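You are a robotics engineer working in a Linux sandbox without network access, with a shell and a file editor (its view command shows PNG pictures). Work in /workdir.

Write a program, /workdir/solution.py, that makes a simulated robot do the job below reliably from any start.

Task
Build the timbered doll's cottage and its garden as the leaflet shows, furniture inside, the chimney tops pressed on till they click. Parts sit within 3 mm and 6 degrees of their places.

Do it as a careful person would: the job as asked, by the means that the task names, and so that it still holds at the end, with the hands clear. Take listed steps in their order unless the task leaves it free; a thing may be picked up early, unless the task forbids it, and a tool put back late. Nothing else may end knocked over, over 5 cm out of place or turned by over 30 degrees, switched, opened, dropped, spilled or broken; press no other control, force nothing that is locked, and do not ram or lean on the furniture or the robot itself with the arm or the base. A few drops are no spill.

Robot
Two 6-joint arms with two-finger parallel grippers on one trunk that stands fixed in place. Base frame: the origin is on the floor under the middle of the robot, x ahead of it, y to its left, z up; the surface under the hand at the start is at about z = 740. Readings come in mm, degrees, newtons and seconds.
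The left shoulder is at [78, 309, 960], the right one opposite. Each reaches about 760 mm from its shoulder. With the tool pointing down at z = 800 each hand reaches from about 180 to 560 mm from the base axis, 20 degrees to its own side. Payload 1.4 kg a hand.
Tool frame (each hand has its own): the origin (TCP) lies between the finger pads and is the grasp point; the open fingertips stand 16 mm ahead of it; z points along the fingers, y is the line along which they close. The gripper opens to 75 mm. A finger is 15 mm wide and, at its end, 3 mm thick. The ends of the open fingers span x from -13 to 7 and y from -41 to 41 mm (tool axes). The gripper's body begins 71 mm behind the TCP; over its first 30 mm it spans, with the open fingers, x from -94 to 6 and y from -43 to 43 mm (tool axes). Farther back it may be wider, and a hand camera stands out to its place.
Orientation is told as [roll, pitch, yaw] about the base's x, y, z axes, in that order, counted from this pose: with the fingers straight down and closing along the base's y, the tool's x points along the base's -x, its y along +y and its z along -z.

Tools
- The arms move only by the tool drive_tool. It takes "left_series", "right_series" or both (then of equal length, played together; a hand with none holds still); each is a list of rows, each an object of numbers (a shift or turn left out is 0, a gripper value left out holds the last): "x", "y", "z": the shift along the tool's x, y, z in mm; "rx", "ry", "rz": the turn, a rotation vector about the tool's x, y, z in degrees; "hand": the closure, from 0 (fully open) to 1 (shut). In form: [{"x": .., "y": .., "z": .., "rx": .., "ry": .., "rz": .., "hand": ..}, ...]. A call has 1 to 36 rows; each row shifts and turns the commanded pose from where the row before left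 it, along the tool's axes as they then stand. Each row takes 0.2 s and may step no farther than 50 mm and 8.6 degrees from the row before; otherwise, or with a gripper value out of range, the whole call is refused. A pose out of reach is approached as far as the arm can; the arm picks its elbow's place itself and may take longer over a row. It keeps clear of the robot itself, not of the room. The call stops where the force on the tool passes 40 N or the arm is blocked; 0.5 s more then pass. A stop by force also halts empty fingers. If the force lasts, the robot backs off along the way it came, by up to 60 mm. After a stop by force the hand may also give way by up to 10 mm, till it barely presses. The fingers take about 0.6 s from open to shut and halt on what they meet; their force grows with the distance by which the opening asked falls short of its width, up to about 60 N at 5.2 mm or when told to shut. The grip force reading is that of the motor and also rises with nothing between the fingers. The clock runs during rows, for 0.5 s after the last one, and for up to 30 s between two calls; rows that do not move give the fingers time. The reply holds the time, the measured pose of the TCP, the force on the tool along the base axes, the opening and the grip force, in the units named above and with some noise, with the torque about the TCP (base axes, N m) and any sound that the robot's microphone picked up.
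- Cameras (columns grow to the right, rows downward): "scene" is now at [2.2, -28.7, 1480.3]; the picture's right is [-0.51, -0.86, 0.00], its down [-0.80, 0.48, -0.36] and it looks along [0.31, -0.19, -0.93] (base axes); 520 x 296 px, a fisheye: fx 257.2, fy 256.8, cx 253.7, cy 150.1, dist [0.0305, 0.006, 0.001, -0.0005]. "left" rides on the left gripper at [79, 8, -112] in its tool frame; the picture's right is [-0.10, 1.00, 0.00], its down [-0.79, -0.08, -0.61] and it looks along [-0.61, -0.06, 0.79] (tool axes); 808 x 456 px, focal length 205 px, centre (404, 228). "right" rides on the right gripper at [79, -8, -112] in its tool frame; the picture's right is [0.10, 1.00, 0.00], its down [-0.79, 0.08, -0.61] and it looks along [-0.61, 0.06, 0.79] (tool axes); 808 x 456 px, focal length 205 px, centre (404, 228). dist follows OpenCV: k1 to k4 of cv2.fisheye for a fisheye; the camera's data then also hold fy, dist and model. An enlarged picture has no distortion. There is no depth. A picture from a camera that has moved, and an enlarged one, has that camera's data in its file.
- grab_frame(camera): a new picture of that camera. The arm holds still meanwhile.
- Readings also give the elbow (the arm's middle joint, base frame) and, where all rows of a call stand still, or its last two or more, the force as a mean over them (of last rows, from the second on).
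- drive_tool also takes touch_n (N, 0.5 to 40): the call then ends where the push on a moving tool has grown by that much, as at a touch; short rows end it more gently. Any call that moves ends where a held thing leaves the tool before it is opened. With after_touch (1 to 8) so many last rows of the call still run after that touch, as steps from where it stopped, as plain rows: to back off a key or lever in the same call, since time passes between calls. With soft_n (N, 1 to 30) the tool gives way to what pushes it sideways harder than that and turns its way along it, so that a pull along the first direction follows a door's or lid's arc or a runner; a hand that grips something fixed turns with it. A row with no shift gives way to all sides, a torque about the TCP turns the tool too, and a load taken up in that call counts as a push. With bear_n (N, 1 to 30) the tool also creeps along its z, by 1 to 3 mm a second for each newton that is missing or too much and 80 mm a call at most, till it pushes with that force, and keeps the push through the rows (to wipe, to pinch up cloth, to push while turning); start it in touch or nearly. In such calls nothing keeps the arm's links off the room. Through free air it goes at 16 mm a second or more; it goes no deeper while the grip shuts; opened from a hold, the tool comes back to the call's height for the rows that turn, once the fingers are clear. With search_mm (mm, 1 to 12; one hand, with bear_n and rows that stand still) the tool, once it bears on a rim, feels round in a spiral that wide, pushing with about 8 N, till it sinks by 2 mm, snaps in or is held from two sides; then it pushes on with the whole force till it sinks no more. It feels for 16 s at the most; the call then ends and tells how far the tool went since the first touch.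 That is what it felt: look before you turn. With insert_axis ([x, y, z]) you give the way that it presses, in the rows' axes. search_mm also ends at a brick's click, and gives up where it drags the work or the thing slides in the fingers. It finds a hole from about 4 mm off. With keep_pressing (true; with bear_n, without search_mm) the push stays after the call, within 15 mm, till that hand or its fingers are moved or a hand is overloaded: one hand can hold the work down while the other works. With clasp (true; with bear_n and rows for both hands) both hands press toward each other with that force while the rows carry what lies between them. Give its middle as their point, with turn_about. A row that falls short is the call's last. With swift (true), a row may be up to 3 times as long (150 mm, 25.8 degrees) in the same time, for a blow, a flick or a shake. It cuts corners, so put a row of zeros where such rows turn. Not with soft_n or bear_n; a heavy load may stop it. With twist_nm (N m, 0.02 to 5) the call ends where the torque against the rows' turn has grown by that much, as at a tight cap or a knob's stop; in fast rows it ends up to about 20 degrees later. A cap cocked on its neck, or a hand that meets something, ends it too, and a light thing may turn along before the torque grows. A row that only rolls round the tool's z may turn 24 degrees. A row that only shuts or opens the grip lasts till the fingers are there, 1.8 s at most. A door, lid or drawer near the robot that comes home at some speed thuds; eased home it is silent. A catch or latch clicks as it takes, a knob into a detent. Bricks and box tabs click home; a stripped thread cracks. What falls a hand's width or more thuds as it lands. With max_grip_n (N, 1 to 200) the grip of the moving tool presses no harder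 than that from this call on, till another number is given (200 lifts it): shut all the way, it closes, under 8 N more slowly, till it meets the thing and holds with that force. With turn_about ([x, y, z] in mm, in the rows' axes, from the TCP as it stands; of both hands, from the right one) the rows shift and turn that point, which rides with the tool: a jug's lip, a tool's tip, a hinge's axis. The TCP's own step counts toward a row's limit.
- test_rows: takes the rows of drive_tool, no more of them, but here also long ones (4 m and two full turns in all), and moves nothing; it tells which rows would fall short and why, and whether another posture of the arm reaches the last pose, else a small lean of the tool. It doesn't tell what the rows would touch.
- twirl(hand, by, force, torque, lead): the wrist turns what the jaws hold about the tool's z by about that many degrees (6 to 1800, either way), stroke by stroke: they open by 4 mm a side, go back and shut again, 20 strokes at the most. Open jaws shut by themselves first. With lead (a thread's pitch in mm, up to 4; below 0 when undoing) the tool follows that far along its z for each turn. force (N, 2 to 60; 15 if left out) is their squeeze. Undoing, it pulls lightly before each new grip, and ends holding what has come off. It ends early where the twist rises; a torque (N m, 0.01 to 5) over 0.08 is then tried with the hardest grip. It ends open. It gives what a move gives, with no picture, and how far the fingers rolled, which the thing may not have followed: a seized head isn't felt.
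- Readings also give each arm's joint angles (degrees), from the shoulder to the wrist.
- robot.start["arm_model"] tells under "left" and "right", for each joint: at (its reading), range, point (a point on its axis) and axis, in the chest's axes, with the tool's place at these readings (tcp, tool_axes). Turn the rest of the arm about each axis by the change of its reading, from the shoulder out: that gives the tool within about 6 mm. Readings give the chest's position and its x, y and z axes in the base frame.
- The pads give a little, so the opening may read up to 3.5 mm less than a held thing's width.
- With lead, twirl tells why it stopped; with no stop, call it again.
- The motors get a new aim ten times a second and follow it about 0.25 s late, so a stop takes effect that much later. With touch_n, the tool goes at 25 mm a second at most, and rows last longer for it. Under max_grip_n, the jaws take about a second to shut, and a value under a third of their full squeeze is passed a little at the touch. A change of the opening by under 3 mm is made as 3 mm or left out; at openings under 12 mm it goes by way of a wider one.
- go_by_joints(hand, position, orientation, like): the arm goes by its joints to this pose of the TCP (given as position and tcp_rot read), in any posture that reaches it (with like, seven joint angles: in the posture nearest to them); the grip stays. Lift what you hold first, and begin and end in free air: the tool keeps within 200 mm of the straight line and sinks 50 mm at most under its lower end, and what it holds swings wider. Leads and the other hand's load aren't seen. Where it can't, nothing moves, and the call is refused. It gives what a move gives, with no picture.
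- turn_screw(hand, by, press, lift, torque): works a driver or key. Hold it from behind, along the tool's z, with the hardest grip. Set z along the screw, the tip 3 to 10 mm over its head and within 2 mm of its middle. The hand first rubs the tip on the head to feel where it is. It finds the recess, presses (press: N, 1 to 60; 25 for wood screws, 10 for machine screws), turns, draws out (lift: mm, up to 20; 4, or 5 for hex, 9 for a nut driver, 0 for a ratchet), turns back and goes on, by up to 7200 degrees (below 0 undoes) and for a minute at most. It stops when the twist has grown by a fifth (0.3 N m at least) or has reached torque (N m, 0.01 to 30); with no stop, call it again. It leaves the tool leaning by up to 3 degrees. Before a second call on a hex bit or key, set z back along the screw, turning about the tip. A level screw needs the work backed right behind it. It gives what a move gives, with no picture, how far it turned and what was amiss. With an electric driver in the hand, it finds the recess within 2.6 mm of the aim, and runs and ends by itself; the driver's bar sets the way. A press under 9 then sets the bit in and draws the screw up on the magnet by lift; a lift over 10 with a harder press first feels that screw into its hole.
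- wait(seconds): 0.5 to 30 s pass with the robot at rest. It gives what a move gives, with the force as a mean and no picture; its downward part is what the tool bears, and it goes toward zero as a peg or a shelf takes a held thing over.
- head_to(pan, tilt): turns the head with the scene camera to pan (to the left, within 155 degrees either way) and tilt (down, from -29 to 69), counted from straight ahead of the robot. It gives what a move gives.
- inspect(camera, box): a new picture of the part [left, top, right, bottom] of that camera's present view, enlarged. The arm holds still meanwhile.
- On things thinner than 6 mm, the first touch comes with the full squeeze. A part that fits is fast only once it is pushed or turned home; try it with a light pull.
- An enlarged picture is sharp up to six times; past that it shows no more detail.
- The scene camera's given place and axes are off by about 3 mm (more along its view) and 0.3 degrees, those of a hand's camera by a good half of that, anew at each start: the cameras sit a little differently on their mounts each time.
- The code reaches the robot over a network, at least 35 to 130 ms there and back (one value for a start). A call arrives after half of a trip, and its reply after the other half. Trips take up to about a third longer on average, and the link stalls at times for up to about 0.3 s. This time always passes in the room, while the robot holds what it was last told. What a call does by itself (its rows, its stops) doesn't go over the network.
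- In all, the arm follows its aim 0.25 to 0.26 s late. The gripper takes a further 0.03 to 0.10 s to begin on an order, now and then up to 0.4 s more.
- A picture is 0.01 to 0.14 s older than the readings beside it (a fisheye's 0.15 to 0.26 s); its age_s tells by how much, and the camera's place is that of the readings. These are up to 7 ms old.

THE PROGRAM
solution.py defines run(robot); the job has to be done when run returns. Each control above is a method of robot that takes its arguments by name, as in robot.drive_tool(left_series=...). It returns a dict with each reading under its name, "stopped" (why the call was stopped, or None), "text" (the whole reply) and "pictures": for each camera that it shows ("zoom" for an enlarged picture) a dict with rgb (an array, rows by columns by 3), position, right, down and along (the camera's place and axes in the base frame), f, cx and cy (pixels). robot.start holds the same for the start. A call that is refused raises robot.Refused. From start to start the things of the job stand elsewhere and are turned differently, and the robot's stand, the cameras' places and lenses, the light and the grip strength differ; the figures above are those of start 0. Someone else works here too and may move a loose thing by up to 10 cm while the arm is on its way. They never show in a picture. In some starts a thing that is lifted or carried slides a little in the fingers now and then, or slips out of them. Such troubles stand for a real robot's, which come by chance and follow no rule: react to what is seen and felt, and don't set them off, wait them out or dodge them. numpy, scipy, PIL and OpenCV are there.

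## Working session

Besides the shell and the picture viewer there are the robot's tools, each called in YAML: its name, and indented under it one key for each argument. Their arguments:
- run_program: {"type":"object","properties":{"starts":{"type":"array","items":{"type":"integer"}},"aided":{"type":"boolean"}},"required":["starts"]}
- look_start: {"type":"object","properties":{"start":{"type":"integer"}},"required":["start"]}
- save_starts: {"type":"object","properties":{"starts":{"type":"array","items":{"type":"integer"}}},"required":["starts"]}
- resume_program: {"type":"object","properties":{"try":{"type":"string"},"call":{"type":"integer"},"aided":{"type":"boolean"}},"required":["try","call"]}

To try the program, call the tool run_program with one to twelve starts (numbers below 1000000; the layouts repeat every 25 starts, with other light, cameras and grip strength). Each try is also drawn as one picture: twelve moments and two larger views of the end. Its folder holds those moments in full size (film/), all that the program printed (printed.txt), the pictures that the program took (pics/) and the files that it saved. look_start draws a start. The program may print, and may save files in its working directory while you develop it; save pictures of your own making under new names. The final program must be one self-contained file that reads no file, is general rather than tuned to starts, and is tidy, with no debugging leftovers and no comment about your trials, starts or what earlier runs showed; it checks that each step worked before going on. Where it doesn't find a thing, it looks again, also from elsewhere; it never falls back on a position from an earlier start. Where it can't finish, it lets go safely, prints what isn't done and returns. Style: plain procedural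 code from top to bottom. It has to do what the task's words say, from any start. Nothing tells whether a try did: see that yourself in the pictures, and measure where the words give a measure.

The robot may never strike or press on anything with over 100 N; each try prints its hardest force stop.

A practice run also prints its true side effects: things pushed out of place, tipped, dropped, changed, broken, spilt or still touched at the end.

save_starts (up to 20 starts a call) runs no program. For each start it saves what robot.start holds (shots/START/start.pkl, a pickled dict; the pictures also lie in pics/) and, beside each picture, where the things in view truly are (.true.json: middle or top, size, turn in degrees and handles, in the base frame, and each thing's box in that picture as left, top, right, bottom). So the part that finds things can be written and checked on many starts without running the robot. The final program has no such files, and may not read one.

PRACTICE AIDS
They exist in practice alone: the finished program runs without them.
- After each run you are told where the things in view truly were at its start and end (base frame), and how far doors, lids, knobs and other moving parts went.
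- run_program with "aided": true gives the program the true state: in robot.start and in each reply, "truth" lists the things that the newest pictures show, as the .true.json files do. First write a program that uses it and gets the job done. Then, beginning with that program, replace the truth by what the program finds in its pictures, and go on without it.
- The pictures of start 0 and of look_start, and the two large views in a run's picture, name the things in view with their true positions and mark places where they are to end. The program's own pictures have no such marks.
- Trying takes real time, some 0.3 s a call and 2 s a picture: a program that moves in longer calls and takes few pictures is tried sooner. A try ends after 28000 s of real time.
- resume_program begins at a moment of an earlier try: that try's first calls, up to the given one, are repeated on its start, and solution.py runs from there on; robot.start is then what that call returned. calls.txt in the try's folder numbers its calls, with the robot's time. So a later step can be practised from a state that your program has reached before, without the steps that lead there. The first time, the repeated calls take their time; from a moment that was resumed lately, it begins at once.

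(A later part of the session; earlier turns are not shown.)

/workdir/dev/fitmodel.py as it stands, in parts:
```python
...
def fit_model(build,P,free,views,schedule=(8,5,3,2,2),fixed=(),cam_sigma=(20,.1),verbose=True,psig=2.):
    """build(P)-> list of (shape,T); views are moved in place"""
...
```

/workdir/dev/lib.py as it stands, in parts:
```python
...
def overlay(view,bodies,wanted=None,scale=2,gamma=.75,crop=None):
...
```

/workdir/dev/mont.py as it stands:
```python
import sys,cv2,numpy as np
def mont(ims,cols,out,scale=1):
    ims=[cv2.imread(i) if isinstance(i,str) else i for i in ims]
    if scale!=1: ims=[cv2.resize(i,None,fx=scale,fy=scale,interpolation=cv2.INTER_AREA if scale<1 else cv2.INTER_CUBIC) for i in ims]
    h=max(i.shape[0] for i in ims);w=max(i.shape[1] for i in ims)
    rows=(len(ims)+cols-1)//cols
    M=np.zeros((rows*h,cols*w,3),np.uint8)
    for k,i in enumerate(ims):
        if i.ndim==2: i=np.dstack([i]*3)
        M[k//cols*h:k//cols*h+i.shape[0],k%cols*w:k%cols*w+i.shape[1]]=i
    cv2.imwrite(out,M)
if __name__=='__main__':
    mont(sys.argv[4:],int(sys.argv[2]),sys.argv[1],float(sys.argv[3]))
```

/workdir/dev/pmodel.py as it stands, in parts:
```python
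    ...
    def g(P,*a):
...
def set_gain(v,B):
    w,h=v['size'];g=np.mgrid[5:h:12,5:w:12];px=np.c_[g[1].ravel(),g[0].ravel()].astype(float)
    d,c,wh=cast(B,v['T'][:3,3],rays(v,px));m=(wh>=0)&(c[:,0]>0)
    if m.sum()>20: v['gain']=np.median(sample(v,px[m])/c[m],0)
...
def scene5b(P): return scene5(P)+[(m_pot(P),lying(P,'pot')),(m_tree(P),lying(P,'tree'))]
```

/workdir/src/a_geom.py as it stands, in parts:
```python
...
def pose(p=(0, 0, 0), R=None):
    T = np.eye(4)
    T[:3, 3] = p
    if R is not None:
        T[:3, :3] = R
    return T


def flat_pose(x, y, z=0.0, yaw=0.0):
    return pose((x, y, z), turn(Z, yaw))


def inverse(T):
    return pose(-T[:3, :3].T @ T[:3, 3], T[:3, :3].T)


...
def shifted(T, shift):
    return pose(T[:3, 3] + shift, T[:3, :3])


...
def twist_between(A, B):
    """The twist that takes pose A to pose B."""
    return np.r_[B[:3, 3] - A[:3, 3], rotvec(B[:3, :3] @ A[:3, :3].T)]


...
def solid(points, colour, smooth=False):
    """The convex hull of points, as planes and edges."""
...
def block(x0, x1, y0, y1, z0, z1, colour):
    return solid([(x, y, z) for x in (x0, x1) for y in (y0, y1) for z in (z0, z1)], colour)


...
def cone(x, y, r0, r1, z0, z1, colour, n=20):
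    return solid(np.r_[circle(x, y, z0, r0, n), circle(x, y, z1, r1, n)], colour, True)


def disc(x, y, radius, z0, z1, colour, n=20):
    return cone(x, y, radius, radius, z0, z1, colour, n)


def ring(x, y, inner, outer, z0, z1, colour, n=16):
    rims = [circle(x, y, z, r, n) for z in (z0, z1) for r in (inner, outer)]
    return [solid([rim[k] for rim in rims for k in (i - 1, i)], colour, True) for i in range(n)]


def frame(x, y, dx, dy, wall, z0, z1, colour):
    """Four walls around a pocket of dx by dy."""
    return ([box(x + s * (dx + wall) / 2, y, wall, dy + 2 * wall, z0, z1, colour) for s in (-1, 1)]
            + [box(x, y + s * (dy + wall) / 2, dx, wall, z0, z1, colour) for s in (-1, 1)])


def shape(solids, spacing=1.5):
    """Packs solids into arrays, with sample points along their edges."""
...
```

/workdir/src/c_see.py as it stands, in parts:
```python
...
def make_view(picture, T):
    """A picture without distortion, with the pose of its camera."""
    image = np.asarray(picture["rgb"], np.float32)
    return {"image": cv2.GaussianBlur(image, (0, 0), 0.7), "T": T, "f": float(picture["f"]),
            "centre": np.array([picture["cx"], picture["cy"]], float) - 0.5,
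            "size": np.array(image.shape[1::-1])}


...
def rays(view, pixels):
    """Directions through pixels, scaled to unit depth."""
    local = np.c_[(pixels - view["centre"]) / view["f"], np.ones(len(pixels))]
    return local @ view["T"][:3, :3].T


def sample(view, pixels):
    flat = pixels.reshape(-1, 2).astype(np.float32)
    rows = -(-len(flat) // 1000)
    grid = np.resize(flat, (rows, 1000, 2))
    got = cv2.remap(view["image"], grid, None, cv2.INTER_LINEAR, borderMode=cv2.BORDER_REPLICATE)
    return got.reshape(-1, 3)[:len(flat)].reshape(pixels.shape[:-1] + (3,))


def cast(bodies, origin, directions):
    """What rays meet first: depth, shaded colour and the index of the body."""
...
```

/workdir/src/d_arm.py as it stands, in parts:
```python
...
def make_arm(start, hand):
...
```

View /workdir/v/a.png

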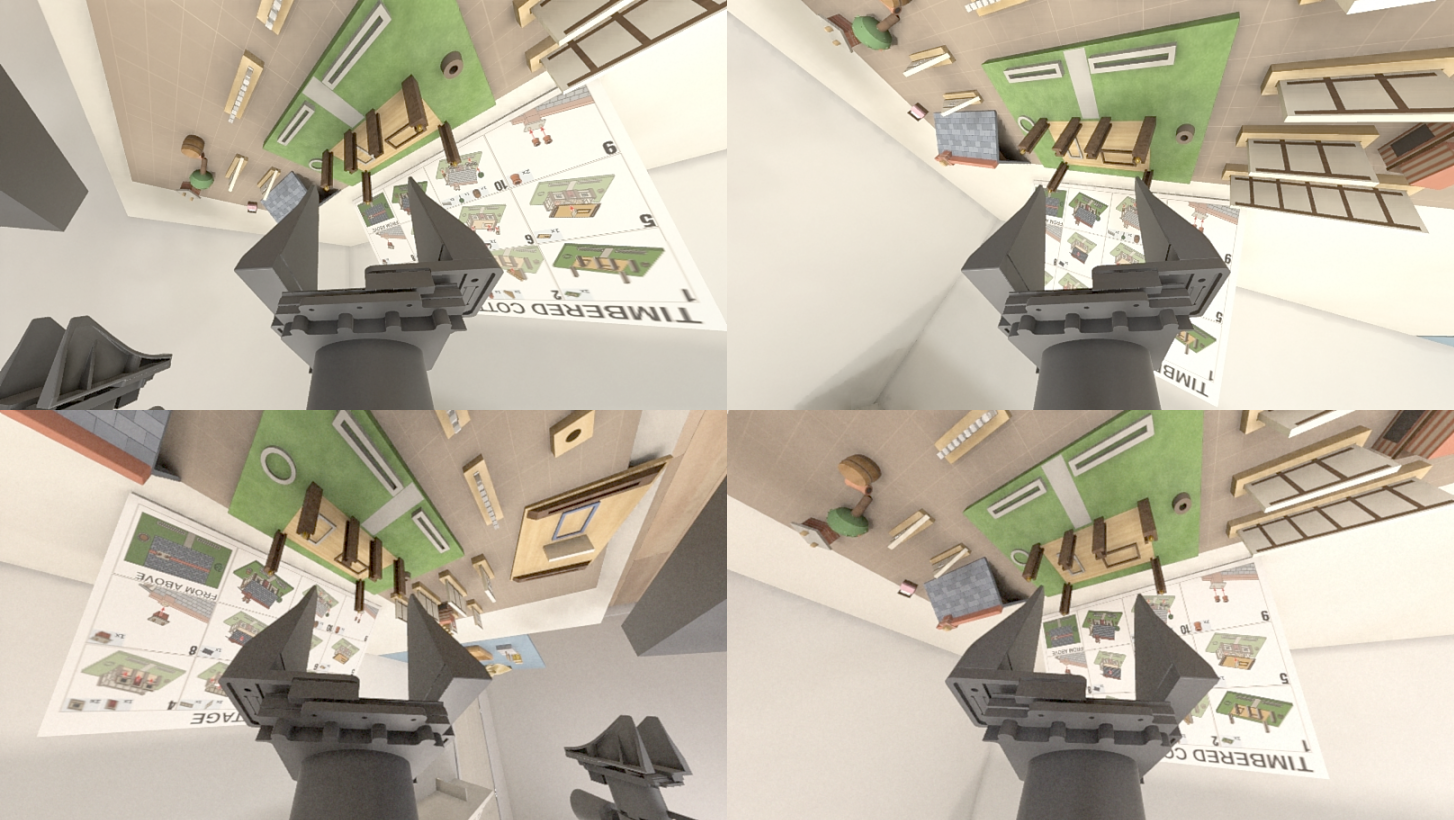

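```bash
cd /workdir; cat > dev/f3.py <<'E'
from pmodel import *
GREY=(95,95,92)
ZS=[None,8,-4,-16,-30,-42,-52]
P=dict(z0=16,xf=6.3,xf0=5.5,t0=1.7,t1=3.1,t2=5.2,t3=8.3,t4=14,t5=19,t6=24,r0=-5,r1=-13.5,r2=-26,r3=-38.5,r4=-54,r5=-72,r6=-94,zb=-62,i0=0)
@cached
def m_finger(P,s):
    zs=[P['z0']]+ZS[1:];out=[]
    def sec(k): return [(x,s*y,zs[k]) for x in(P['xf0'] if k==0 else P['xf'],P['r%d'%k]) for y in(P['i0'],P['t%d'%k])]
    for k in range(6): out.append(solid(sec(k)+sec(k+1),GREY))
    out.append(solid(sec(6)+[(x,y,P['zb']) for x,y,z in sec(6)],GREY))
    return out
MASK=(-1,-1,-1)
body=shape([block(-98,9,-66,66,-86,-54,MASK)],30)
def build(P): return [(m_finger(P,s),pose((0,s*37.5,0))) for s in(-1,1)]
views=[];T0=[]
for s in range(20):
    st=pickle.load(open(f'shots/{s}/start.pkl','rb'))
    for h in HANDS:
        v=make_view(st['pictures'][h],make_arm(st,h)['mount']);v['extra']=[(body,np.eye(4))];views.append(v);T0.append(v['T'].copy())
print(np.std([t[:3,3] for t in T0[::2]],0),np.mean([t[:3,3] for t in T0[::2]],0),np.mean([t[:3,3] for t in T0[1::2]],0))
PP=pickle.load(open('runs/011_start5/pics.pkl','rb'))
for i in range(89,97):
    p=PP[i];v=make_view(p['pic'],inverse(p['tool']['right'])@p['T']);v['extra']=[(body,np.eye(4))];views.append(v)
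fit_model(build,P,[],views,schedule=(8,5),cam_sigma=(2,.001))
for k in range(3):
    fit_model(build,P,[k for k in P if k not in('zb','i0','xf','z0')],views,schedule=(4,3,2),cam_sigma=(2,.001),psig=1)
d=np.array([twist_between(a,v['T']) for a,v in zip(T0,views)])
print(d[::2].mean(0),d[1::2].mean(0),d.std(0));print(np.corrcoef(d[::2,0],[t[0,3] for t in T0[::2]])[0,1])
B=build(P)
def ov(v,sc,crop=None): return overlay(v,B+v['extra'],[0,1],scale=sc,crop=crop,gamma=.5)
ims=[ov(views[i],3,((0,0,-20),400))[200:650] for i in(0,3)]+[ov(views[i],1) for i in(40,41,42,43,44,45)]
mont(ims,2,'v/a.png',.85)
pickle.dump(P,open('dev/Pf.pkl','wb'))
E
python3 dev/f3.py
```

```text
[0.8  0.89 0.13] [  78.86    7.87 -112.52] [  78.99   -7.72 -112.23]
inliers [0.95 0.78 0.84 0.79 0.85 0.89 0.64 0.88 0.84 0.79 0.79 0.73 0.76 0.79 0.91 0.9  0.74 0.81 0.77 0.74 0.72 0.79 0.89 0.74 0.73 0.91 0.74 0.82 0.62 0.92 0.8
 0.68 0.76 0.7  0.94 0.72 0.82 0.88 0.89 0.75 0.33 0.24 0.41 0.19 0.42 0.28 0.42 0.29]

inliers [0.95 0.68 0.85 0.85 0.82 0.92 0.61 0.76 0.64 0.77 0.72 0.74 0.75 0.78 0.89 0.96 0.65 0.77 0.81 0.61 0.76 0.72 0.8  0.67 0.7  0.89 0.64 0.73 0.55 0.88 0.71
 0.59 0.6  0.64 0.97 0.62 0.76 0.77 0.82 0.78 0.41 0.33 0.52 0.33 0.46 0.3  0.61 0.38]
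xf0=5.87(+-0.15), t0=1.85, t1=3.10, t2=5.09, t3=8.43, t4=14.43, t5=19.44, t6=23.26(+-0.16), r0=-6.15(+-0.23), r1=-13.67(+-0.19), r2=-24.01(+-0.17), r3=-33.55(+-0.22), r4=-47.79(+-0.23), r5=-63.92(+-0.29), r6=-94.47(+-0.44)
inliers [0.98 0.73 0.86 0.81 0.75 0.89 0.7  0.86 0.73 0.85 0.79 0.72 0.77 0.81 0.93 0.96 0.71 0.84 0.82 0.66 0.73 0.72 0.83 0.69 0.71 0.87 0.67 0.72 0.51 0.9  0.78
 0.64 0.69 0.66 0.95 0.62 0.83 0.8  0.87 0.75 0.42 0.39 0.55 0.42 0.48 0.35 0.65 0.38]
xf0=5.91(+-0.16), t0=1.97(+-0.15), t1=3.40, t2=5.36, t3=8.65, t4=14.64, t5=19.69, t6=23.41(+-0.15), r0=-5.17(+-0.21), r1=-12.56(+-0.17), r2=-23.09(+-0.15), r3=-32.44(+-0.23), r4=-46.80(+-0.19), r5=-60.81(+-0.32), r6=-93.24(+-0.33)
inliers [0.99 0.8  0.88 0.81 0.77 0.91 0.72 0.84 0.82 0.86 0.82 0.76 0.8  0.8  0.94 0.97 0.73 0.83 0.83 0.67 0.72 0.74 0.86 0.69 0.69 0.89 0.69 0.75 0.52 0.88 0.82
 0.73 0.71 0.69 0.95 0.66 0.85 0.8  0.87 0.75 0.43 0.38 0.55 0.42 0.52 0.33 0.51 0.38]
xf0=6.09, t0=2.20, t1=3.68, t2=5.66, t3=9.01, t4=14.98, t5=20.06, t6=23.74(+-0.15), r0=-4.99(+-0.20), r1=-12.26(+-0.17), r2=-22.85(+-0.16), r3=-31.53(+-0.26), r4=-46.61(+-0.21), r5=-59.36(+-0.28), r6=-93.15(+-0.31)
[-0.22  0.41  1.23  0.    0.   -0.  ] [-0.61 -0.31  2.11 -0.    0.   -0.  ] [1.63 1.44 1.67 0.   0.   0.  ]
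-0.6143572195953955
```

View /workdir/v/a.png

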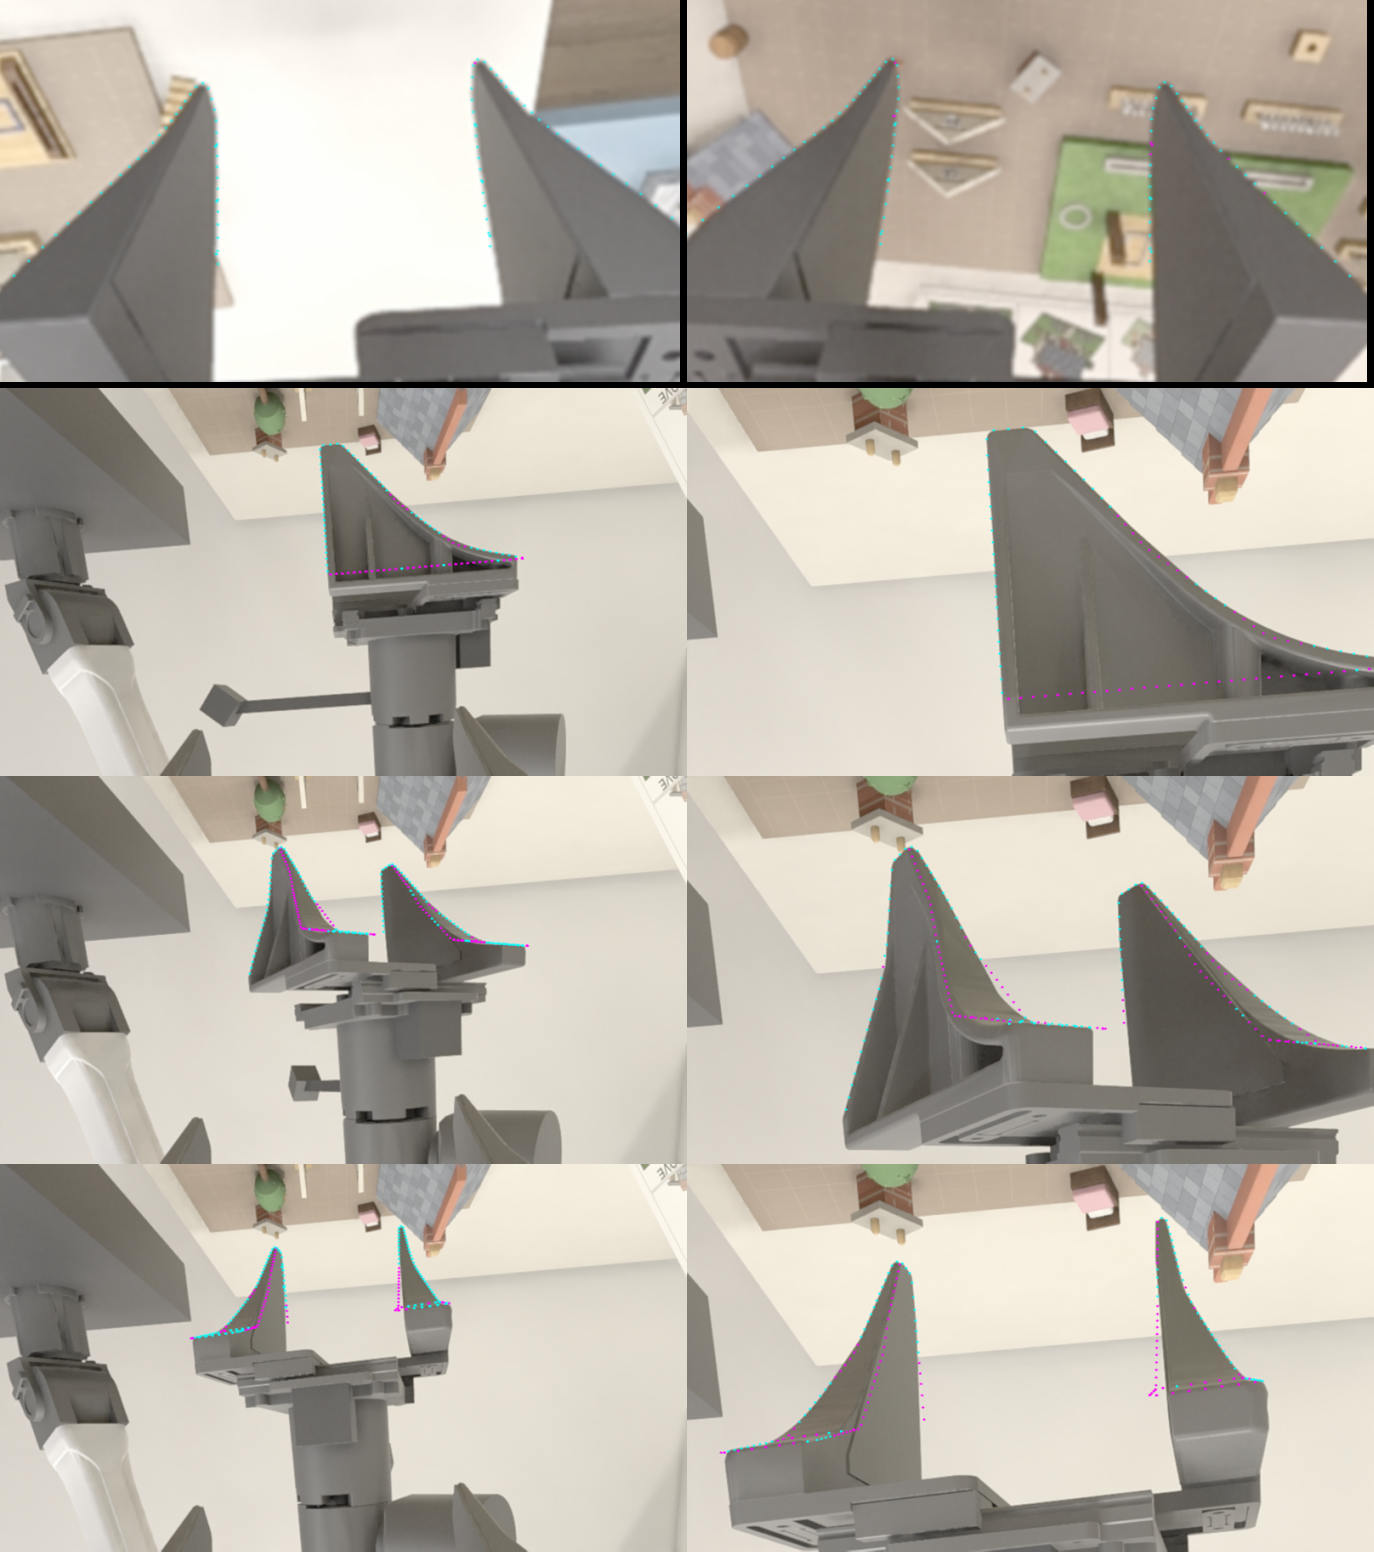

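```bash
cd /workdir; python3 - <<'E'
s=open('dev/f3.py').read()
s=s.replace("zb=-62,i0=0)","zb=-62,i0=0,j3=.3,j4=1,j5=2,j6=3,u3=8,u4=14,u5=19)")
s=s.replace("    def sec(k): return [(x,s*y,zs[k]) for x in(P['xf0'] if k==0 else P['xf'],P['r%d'%k]) for y in(P['i0'],P['t%d'%k])]",
"    def sec(k):\n        f=P['xf0'] if k==0 else P['xf'];r=P['r%d'%k]\n        return [(x,s*y,zs[k]) for x,y in((f,P['i0']),(f,P['t%d'%k]),(r,P['j%d'%k] if k>2 else P['i0']),(r,P['t%d'%k]))]")
s=s.replace("""for k in range(3):
    fit_model(build,P,[k for k in P if k not in('zb','i0','xf','z0')],views,schedule=(4,3,2),cam_sigma=(2,.001),psig=1)""",
"""for k in range(8):
    fit_model(build,P,[k for k in P if k not in('zb','u3','u4','u5')],views,schedule=(3,),cam_sigma=(2,.001),psig=1,verbose=k==7)
    m=np.mean([v['T'][:3,3] for v in views[:40]],0)-[79,0,-112.3]
    for v in views[:40]: v['T']=shifted(v['T'],-m)
    fit_model(build,P,[k for k in P if k not in('zb','u3','u4','u5')],views,schedule=(3,),fixed=range(40),cam_sigma=(2,.001),psig=1,verbose=False)
    print(m)""")
open('dev/f3.py','w').write(s)
E
python3 dev/f3.py | tail -8
cat > dev/t.py <<'E'
import pmodel
from pmodel import *
V,S,P=pickle.load(open('dev/V5d.pkl','rb'))
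B=scene5b(P);names={k:np.array(v,float) for k,v in vars(pmodel).items() if k.isupper() and isinstance(v,tuple) and len(v)==3 and not isinstance(v[0],tuple)}
acc={}
for v in V[::1]+S:
    set_gain(v,B)
    w,h=v['size'];g=np.mgrid[5:h:5,5:w:5];px=np.c_[g[1].ravel(),g[0].ravel()].astype(float)
    if v['f']<300: px=px[px[:,1]<180]
    d,c,wh=cast(B,v['T'][:3,3],rays(v,px));im=sample(v,px)/v['gain']
    pt=v['T'][:3,3]+rays(v,px)*((-9-v['T'][2,3])/rays(v,px)[:,2])[:,None]
    m=(wh<0)&(np.abs(pt[:,1])<500)&(pt[:,0]<70)&(pt[:,0]>-200);acc.setdefault('TABLE',[]).append(np.c_[im[m],np.ones(m.sum())])
    for k,n in names.items():
        r=c/n;m=(np.ptp(r,axis=1)<1e-6)&(wh>=0)
        acc.setdefault(k,[]).append(np.c_[im[m],r[m,0]])
for k,a in acc.items():
    a=np.concatenate(a)
    if len(a)<20: continue
    top=a[:,3]>.97;side=np.abs(a[:,3]-.56)<.03
    print(k,names.get(k),len(a),'all',np.median(a[:,:3]/a[:,3:],0).round(),'top',np.median(a[top,:3],0).round() if top.any() else '','side/.56',(np.median(a[side,:3],0)/.56).round() if side.any() else '')
E
python3 dev/t.py
```

```text
[-0.2   0.11 -0.35]
[-0.22  0.11 -0.42]
inliers [1.   0.79 0.91 0.95 0.79 0.94 0.75 0.89 0.88 0.88 0.85 0.87 0.86 0.84 0.99 1.   0.84 0.96 0.88 0.79 0.79 0.83 0.93 0.83 0.8  0.9  0.72 0.85 0.6  0.93 0.91
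 0.75 0.86 0.79 0.97 0.82 0.93 0.86 0.95 0.79 0.51 0.45 0.71 0.67 0.79 0.72 0.72 0.52]
z0=13.04, xf=6.88(+-0.23), xf0=6.74(+-0.26), t0=2.12(+-0.15), t1=3.08, t2=5.06, t3=7.70, t4=13.72, t5=18.80, t6=22.67, r0=-4.21(+-0.30), r1=-8.79(+-0.27), r2=-19.40(+-0.26), r3=-30.29(+-0.26), r4=-42.72(+-0.28), r5=-56.38(+-0.34), r6=-79.58(+-0.53), i0=-0.44, j3=0.46, j4=1.29, j5=2.18(+-0.19), j6=5.21(+-0.76)
[-0.22  0.11 -0.43]
[ 0.27  0.22 -0.32  0.    0.   -0.  ] [-0.11 -0.37  0.47 -0.    0.    0.  ] [1.64 1.41 1.58 0.   0.   0.  ]
-0.6476166250293782
TABLE None 73785 all [223. 206. 179.] top [223. 206. 179.] side/.56 
GRASS [ 98. 124.  56.] 50968 all [103. 130.  62.] top [106. 135.  64.] side/.56 [77. 93. 38.]
PINE [211. 166. 102.] 117894 all [183. 145.  92.] top [188. 152.  98.] side/.56 [176. 134.  81.]
STONE [176. 163. 140.] 6344 all [166. 157. 130.] top [178. 166. 143.] side/.56 [125. 123.  90.]
OAK [88. 61. 42.] 14529 all [86. 60. 38.] top [85. 62. 45.] side/.56 [87. 59. 35.]
MAT [137. 114.  90.] 543784 all [139. 116.  92.] top [139. 116.  92.] side/.56 [195. 152.  97.]
EARTH [113.  89.  67.] 997 all [115. 100.  70.] top [118. 104.  74.] side/.56 [114.  98.  69.]
BRASS [150. 105.  25.] 61 all [158. 109.  35.] top [122.  90.  34.] side/.56 [176. 120.  37.]
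PLASTER [255. 255. 225.] 96792 all [263. 243. 200.] top [252. 246. 215.] side/.56 [268. 243. 197.]
DARK [35. 30. 25.] 74 all [57. 43. 32.] top [92. 50. 28.] side/.56 [57. 44. 33.]
BEAM [125.  92.  62.] 21496 all [101.  70.  43.] top [116.  99.  78.] side/.56 [101.  69.  43.]
RED [225.  95.  65.] 9505 all [197.  87.  64.] top [154. 117.  97.] side/.56 [197.  87.  63.]
GLASS [150. 165. 150.] 2286 all [173. 157. 142.] top [157. 142. 125.] side/.56 [173. 157. 142.]
BRICK [190. 100.  72.] 31090 all [181. 105.  75.] top [186. 107.  78.] side/.56 [177. 103.  73.]
SLATE [118. 118. 122.] 80255 all [119. 119. 122.] top  side/.56 [110. 104.  99.]
TILE [185. 100.  68.] 13359 all [191. 103.  75.] top [183. 100.  73.] side/.56 [202. 107.  76.]
PINK [215. 140. 140.] 3338 all [216. 151. 151.] top [216. 151. 151.] side/.56 [195. 130. 125.]
CLAY [200. 112.  66.] 1772 all [203. 121.  79.] top [205. 123.  81.] side/.56 [159.  97.  65.]
LEAF [ 78. 112.  52.] 9913 all [ 91. 123.  67.] top [ 92. 126.  69.] side/.56 [ 79. 101.  56.]
BARK [92. 60. 40.] 2694 all [81. 56. 37.] top [83. 58. 39.] side/.56 [88. 65. 47.]
CASK [150.  98.  54.] 3168 all [144. 101.  63.] top [158. 111.  68.] side/.56 [115.  76.  43.]
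BLUE [ 70.  95. 140.] 259 all [ 86.  99. 119.] top [ 82.  97. 118.] side/.56 [177. 153. 124.]
WHITE [215. 205. 185.] 2798 all [236. 215. 184.] top [212. 200. 183.] side/.56 [251. 218. 176.]
CAP [160. 148. 125.] 4362 all [163. 150. 127.] top [163. 150. 128.] side/.56 [165. 146. 120.]
```

```bash
cd /workdir
cat > src/b_kit.py <<'E'


# ---------------------------------------------------------------------------
# The kit. Its frame lies on the mat under the middle of the cottage, x to the
# back, y to the left. A part's frame lies in the middle of its underside.
# ---------------------------------------------------------------------------

GRASS, PINE, STONE, OAK = (103, 130, 60), (190, 152, 96), (172, 161, 137), (86, 60, 40)
MAT, EARTH, BRASS, PLASTER = (139, 116, 92), (113, 92, 68), (155, 108, 32), (258, 244, 205)
BEAM, RED, GLASS, BRICK = (101, 70, 43), (197, 87, 63), (150, 155, 150), (183, 105, 75)
SLATE, TILE, PINK, CLAY = (119, 119, 122), (188, 102, 74), (216, 151, 151), (203, 121, 79)
LEAF, BARK, CASK, BLUE = (90, 123, 67), (84, 58, 39), (150, 104, 64), (80, 96, 124)
WHITE, CAP, SOOT, STEEL = (225, 210, 184), (163, 150, 127), (58, 50, 42), (85, 85, 82)
MASK = (-1, -1, -1)  # the colour of what pictures are not asked about

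TABLE_Z, LAWN_Z, POST_Z = -9.0, 13.6, 71.6
LOFT_Z = POST_Z + 5
ROOF_Z = 71.0
STUB_Z = ROOF_Z + 69.4
CAP_Z = STUB_Z + 24
MAT_BOX = (-254.0, 65.7, -389.6, 389.6)
TABLE_FRONT = -290.0


def lathe(profile, colour):
    """A turned shape from pairs of radius and height."""
    return [cone(0, 0, a[0], b[0], a[1], b[1], colour) for a, b in zip(profile, profile[1:])]


def prism(outline, x0, x1, colour):
    return solid([(x, y, z) for x in (x0, x1) for y, z in outline], colour)


def painted(y0, y1, z0, z1, colour):
    return block(-2.1, 2.1, y0, y1, z0, z1, colour)


def wall_solids(length, studs=(), sill=True):
    end = length / 2 - 3.5
    return ([box(0, 0, 4, length, 0, 57.6, PLASTER), painted(-end, end, 51.9, 56.1, BEAM)]
            + [painted(-end, end, 15.9, 20.1, BEAM)] * sill
            + [painted(y - 1.9, y + 1.9, 2, 51.9, BEAM) for y in studs])


def gable_solids():
    return [prism([(-41, 8), (41, 8), (0, 49)], -2, 2, PLASTER), box(0, 0, 4, 60, 0, 8, PLASTER),
            painted(-14, 14, 30.8, 34, BEAM), painted(-37, 37, 8, 11.4, BEAM)]


def fence_solids():
    outline = [(-2.1, 8), (2.1, 8), (-2.1, 26), (2.1, 26), (0, 29)]
    return ([box(0, 0, 4, 62, 0, 8, WHITE), box(0, 0, 2.5, 60, 18, 21.5, WHITE)]
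            + [prism([(7 * k + y, z) for y, z in outline], -2, 2, WHITE) for k in range(-4, 5)])


def loft_solids():
    solids = [box(0, 0, 96, 156, 0, 5, PINE), box(0, 0, 40, 5, 5, 29, PLASTER)] + frame(0, 33, 22, 38, 3, 5, 8, BLUE)
    for y in (-70, 70):
        solids += [box(0, y + s * 3.95, 61.2, 3.1, 5, 13, OAK) for s in (-1, 1)]
        solids += [solid([(s * x, y + dy, z) for dy in (-5.5, 5.5)
                          for x, z in ((30.6, 5), (45, 5), (45, 7.5), (39.5, 13), (30.6, 13))], OAK) for s in (-1, 1)]
    return solids


def roof_solids():
    slabs = [solid([(s * x, y, z) for y in (-82, 82) for x, z in ((57.4, 2.4), (55, 0), (0, 59.6), (0, 54.8))], SLATE)
             for s in (-1, 1)]
    peg = [(a * w, b * w - 48, z) for a in (-1, 1) for b in (-1, 1) for w, z in ((5, 69.4), (5, 76), (3.8, 78))]
    return slabs + [box(0, 0, 8, 163.2, 55.6, 68, TILE), box(0, -48, 20, 22, 49.6, 69.4, BRICK), solid(peg, PINE)]


def chimney_solids():
    pegs = [cone(0, y, 2.5, r, z0, z1, PINE, 12) for y in (-10, 10) for r, z0, z1 in ((2.5, 24, 29.4), (1.5, 29.4, 31))]
    return [box(0, 0, 20, 22, 0, 20, BRICK), box(0, 0, 22, 34, 20, 24, CAP)] + pegs


def post_solids():
    solids = []
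    for sx in (-1, 1):
        for sy in (-1, 1):
            pieces = ((-2.5, 6, -2.5, 6), (-6, -2.5, 2.5, 6), (2.5, 6, -6, -2.5), (-6, -2.5, -6, -2.5))
            solids += [block(sx * (40 + a), sx * (40 + b), sy * (70 + c), sy * (70 + d), LAWN_Z, POST_Z, OAK)
                       for a, b, c, d in pieces]
            solids.append(disc(sx * 40, sy * 70, 2, POST_Z, POST_Z + 4, BRASS, 12))
        solids += [box(x, sx * 20, dx, dy, LAWN_Z, POST_Z, OAK)
                   for x, dx, dy in ((-44.25, 3.5, 12), (-40, 5, 5), (-35.75, 3.5, 12))]
    return solids


def garden_solids():
    z = LAWN_Z
    return ([box(-28, 0, 170, 250, 0, z - 0.1, GRASS), box(0, 0, 80, 140, z - 0.1, z, PINE),
             block(-112, -44, -11, 11, z - 0.1, z, STONE)]
            + frame(15, 28, 20, 44, 3, z, z + 4, OAK) + frame(0, -41, 38, 18, 3, z, z + 4, STONE)
            + frame(-100, 52, 4.7, 64.3, 3.6, z, z + 8, STONE) + frame(-100, -52, 4.7, 64.3, 3.6, z, z + 8, STONE)
            + ring(-36, -103, 10.9, 14.2, z, z + 4, STONE) + ring(-28, 106.2, 3.9, 8.4, z, z + 11.6, EARTH))


def holder_solids(x, y, length, height):
    end = length / 2 + 7
    return ([box(x + s * 5.3, y, 5.8, 2 * end, 0, height, PINE) for s in (-1, 1)]
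            + [box(x, y + s * (end - 3), 4.8, 6, 0, height, PINE) for s in (-1, 1)])


def kind(solids, faces, turns=(0, 180)):
    """A kind of part. Faces are what the pads may take: the axis they close along and a box.

    Turns are those about z that leave it the same; a turned part has none listed.
    """
    return {"shape": shape(solids), "turns": turns, "faces": [(axis, np.reshape(b, (3, 2))) for axis, b in faces]}


def wall_kind(solids, length):
    return kind(solids, [(0, (-2, 2, -length / 2, length / 2, 0, 57.6))])


KINDS = {
    "stair": kind([block(-9, 9, 6 * k - 21, 21, 7 * k, 7 * k + 7, PINE) for k in range(7)],
                  [(0, (-9, 9, -21, 21, 0, 49))], (0,)),
    "fireplace": kind([box(0, 0, 36, 16, 0, 22.5, BRICK), box(0, 0, 36.4, 16.4, 22.5, 26.3, OAK),
                       box(0, 0, 24, 16, 26.3, 46, BRICK), box(0, 0, 20, 16.2, 3.7, 19, SOOT)],
                      [(1, (-12, 12, -8, 8, 0, 46)), (0, (-12, 12, -8, 8, 26.3, 46))]),
    "side wall": wall_kind(wall_solids(74, (-12, 12)), 74),
    "long wall": wall_kind(wall_solids(134, (-48, -24, 0, 24, 48)), 134),
    "door": wall_kind(wall_solids(34, sill=False) + [painted(-11, 11, 0, 46.1, RED)], 34),
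    "window": wall_kind(wall_solids(44) + [painted(-8.4, 8.4, 26.6, 43, GLASS)], 44),
    "loft": kind(loft_solids(), [(1, (-20, 20, -2.5, 2.5, 5, 29))], (0,)),
    "cot": kind([block(-10, 10, -18, 15.6, 0, 8, OAK), block(-10, 10, 15.6, 18, 0, 17, OAK),
                 block(-6.8, 6.8, 7.4, 14.7, 8, 11.5, WHITE), block(-9.4, 9.4, -17.3, 6, 8, 11.7, PINK)],
                [(0, (-10, 10, -18, 18, 0, 10))], (0,)),
    "gable": kind(gable_solids(), [(0, (-2, 2, -41, 41, 0, 49))]),
    "roof": kind(roof_solids(), [(0, (-4, 4, -37, 81, 56, 68))], (0,)),
    "chimney": kind(chimney_solids(), [(0, (-11, 11, -17, 17, 10, 24)), (1, (-11, 11, -17, 17, 10, 24)),
                                       (0, (-10, 10, -11, 11, 0, 20)), (1, (-10, 10, -11, 11, 0, 20))]),
    "pot": kind(lathe([(6, 0), (6, 2), (5.5, 3), (5.25, 12), (6, 13), (6, 15)], CLAY) + [disc(0, 0, 4, 15, 15.1, SOOT)],
                [(0, (-6, 6, -1, 1, 0, 15))], ()),
    "barrel": kind(lathe([(9.3, 0), (10.6, 8.7), (10.6, 16.3), (9.3, 25)], CASK), [(0, (-10.6, 10.6, -1, 1, 5, 20))], ()),
    "tree": kind(lathe([(1.9, 0), (3.5, 2.5), (3.5, 36.5)], BARK)
                 + lathe([(5, 36.5), (13.1, 41.5), (16.1, 53), (13.2, 64.5), (4.9, 70.6)], LEAF),
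                 [(0, (-3.5, 3.5, -1, 1, 3, 36)), (0, (-16.1, 16.1, -1, 1, 48, 58))], ()),
    "fence": kind(fence_solids(), [(0, (-2, 2, -31, 31, 0, 27))]),
}

# The leaflet's steps in order: the kind of part, its place, and how deep it is sunk into what takes it.
STEPS = [
    ("stair", flat_pose(15, 28, LAWN_Z), 4), ("fireplace", flat_pose(0, -41, LAWN_Z), 4),
    ("long wall", flat_pose(40, 0, LAWN_Z), 58),
    ("side wall", flat_pose(0, -70, LAWN_Z, 90), 58), ("side wall", flat_pose(0, 70, LAWN_Z, 90), 58),
    ("door", flat_pose(-40, 0, LAWN_Z), 58),
    ("window", flat_pose(-40, -45, LAWN_Z), 58), ("window", flat_pose(-40, 45, LAWN_Z), 58),
    ("loft", flat_pose(0, 0, POST_Z), 4),
    ("cot", flat_pose(0, 33, LOFT_Z), 3),
    ("gable", flat_pose(0, 70, LOFT_Z, 90), 8), ("gable", flat_pose(0, -70, LOFT_Z, 90), 8),
    ("roof", flat_pose(0, 0, ROOF_Z), 6),
    ("chimney", flat_pose(0, -48, STUB_Z), 8.6),
    ("pot", flat_pose(0, -38, CAP_Z), 7), ("pot", flat_pose(0, -58, CAP_Z), 7),
    ("barrel", flat_pose(-36, -103, LAWN_Z), 4), ("tree", flat_pose(-28, 106.2, LAWN_Z), 11.6),
    ("fence", flat_pose(-100, 52, LAWN_Z), 8), ("fence", flat_pose(-100, -52, LAWN_Z), 8),
]

# The holders that are fixed to the mat: what they are made for, their place, the slot's length and depth.
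HOLDERS = [("long wall", 33.6, 232, 134, 13), ("side wall", -70.4, 200, 74, 13), ("side wall", -18.4, 200, 74, 13),
           ("door", -18.4, 320, 34, 13), ("window", -70.4, 320, 44, 13), ("window", -122.4, 182, 44, 13),
           ("gable", -126.4, -215, 60, 7.8), ("gable", -74.4, -215, 60, 7.8),
           ("fence", -156.4, 55, 62, 9.8), ("fence", -156.4, -55, 62, 9.8)]

FIXED = ([(shape(solids), np.eye(4)) for solids in
          [garden_solids(), post_solids(), [block(*MAT_BOX, TABLE_Z, 0, MAT)],
           [box(-216.5, 45, 20, 20, 0, 14, PINE), disc(-216.5, 45, 4, 14, 14.1, OAK)]]
          + [holder_solids(*holder[1:]) for holder in HOLDERS]])


# ---------------------------------------------------------------------------
# The robot's own shape
# ---------------------------------------------------------------------------

# Sections of a finger: z, its rear edge and its thickness. The front edge is straight.
FINGER = [(16, -5, 1.9), (8, -13, 3.2), (-4, -23.5, 5.2), (-16, -33.5, 8.5), (-30, -47.5, 14.5),
          (-42, -62, 19.5), (-52, -90, 23.5), (-62, -94, 23.5)]
FINGER_FRONT = 6.3


def finger_solids(side, colour, grow=0.0):
    sections = [[(x, side * y, z + grow) for x in (rear - grow, FINGER_FRONT + grow) for y in (-grow, thick + grow)]
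                for z, rear, thick in FINGER]
    return [solid(a + b, colour) for a, b in zip(sections, sections[1:])] + [
        block(-94, FINGER_FRONT, 0, side * 24, -70, -62, colour)]


def palm_solids():
    return [block(-96, 7, -44, 44, -84, -61, MASK), disc(-44, 0, 31, -175, -84, MASK, 12),
            block(-96, -72, -16, 16, -105, -84, MASK)]
E
python3 - <<'E'
import sys; sys.path.insert(0,'/workdir/dev')
import time;t=time.time()
from lib import *
print(time.time()-t)
print({k:(len(v['shape']['planes']),len(v['shape']['at'])) for k,v in KINDS.items()})
E
```

```text
0.7672491073608398
{'stair': (7, 896), 'fireplace': (4, 628), 'side wall': (5, 1036), 'long wall': (8, 1960), 'door': (3, 520), 'window': (4, 592), 'loft': (14, 2364), 'cot': (4, 436), 'gable': (4, 754), 'roof': (5, 2044), 'chimney': (6, 480), 'pot': (6, 440), 'barrel': (3, 500), 'tree': (6, 1360), 'fence': (11, 994)}
```

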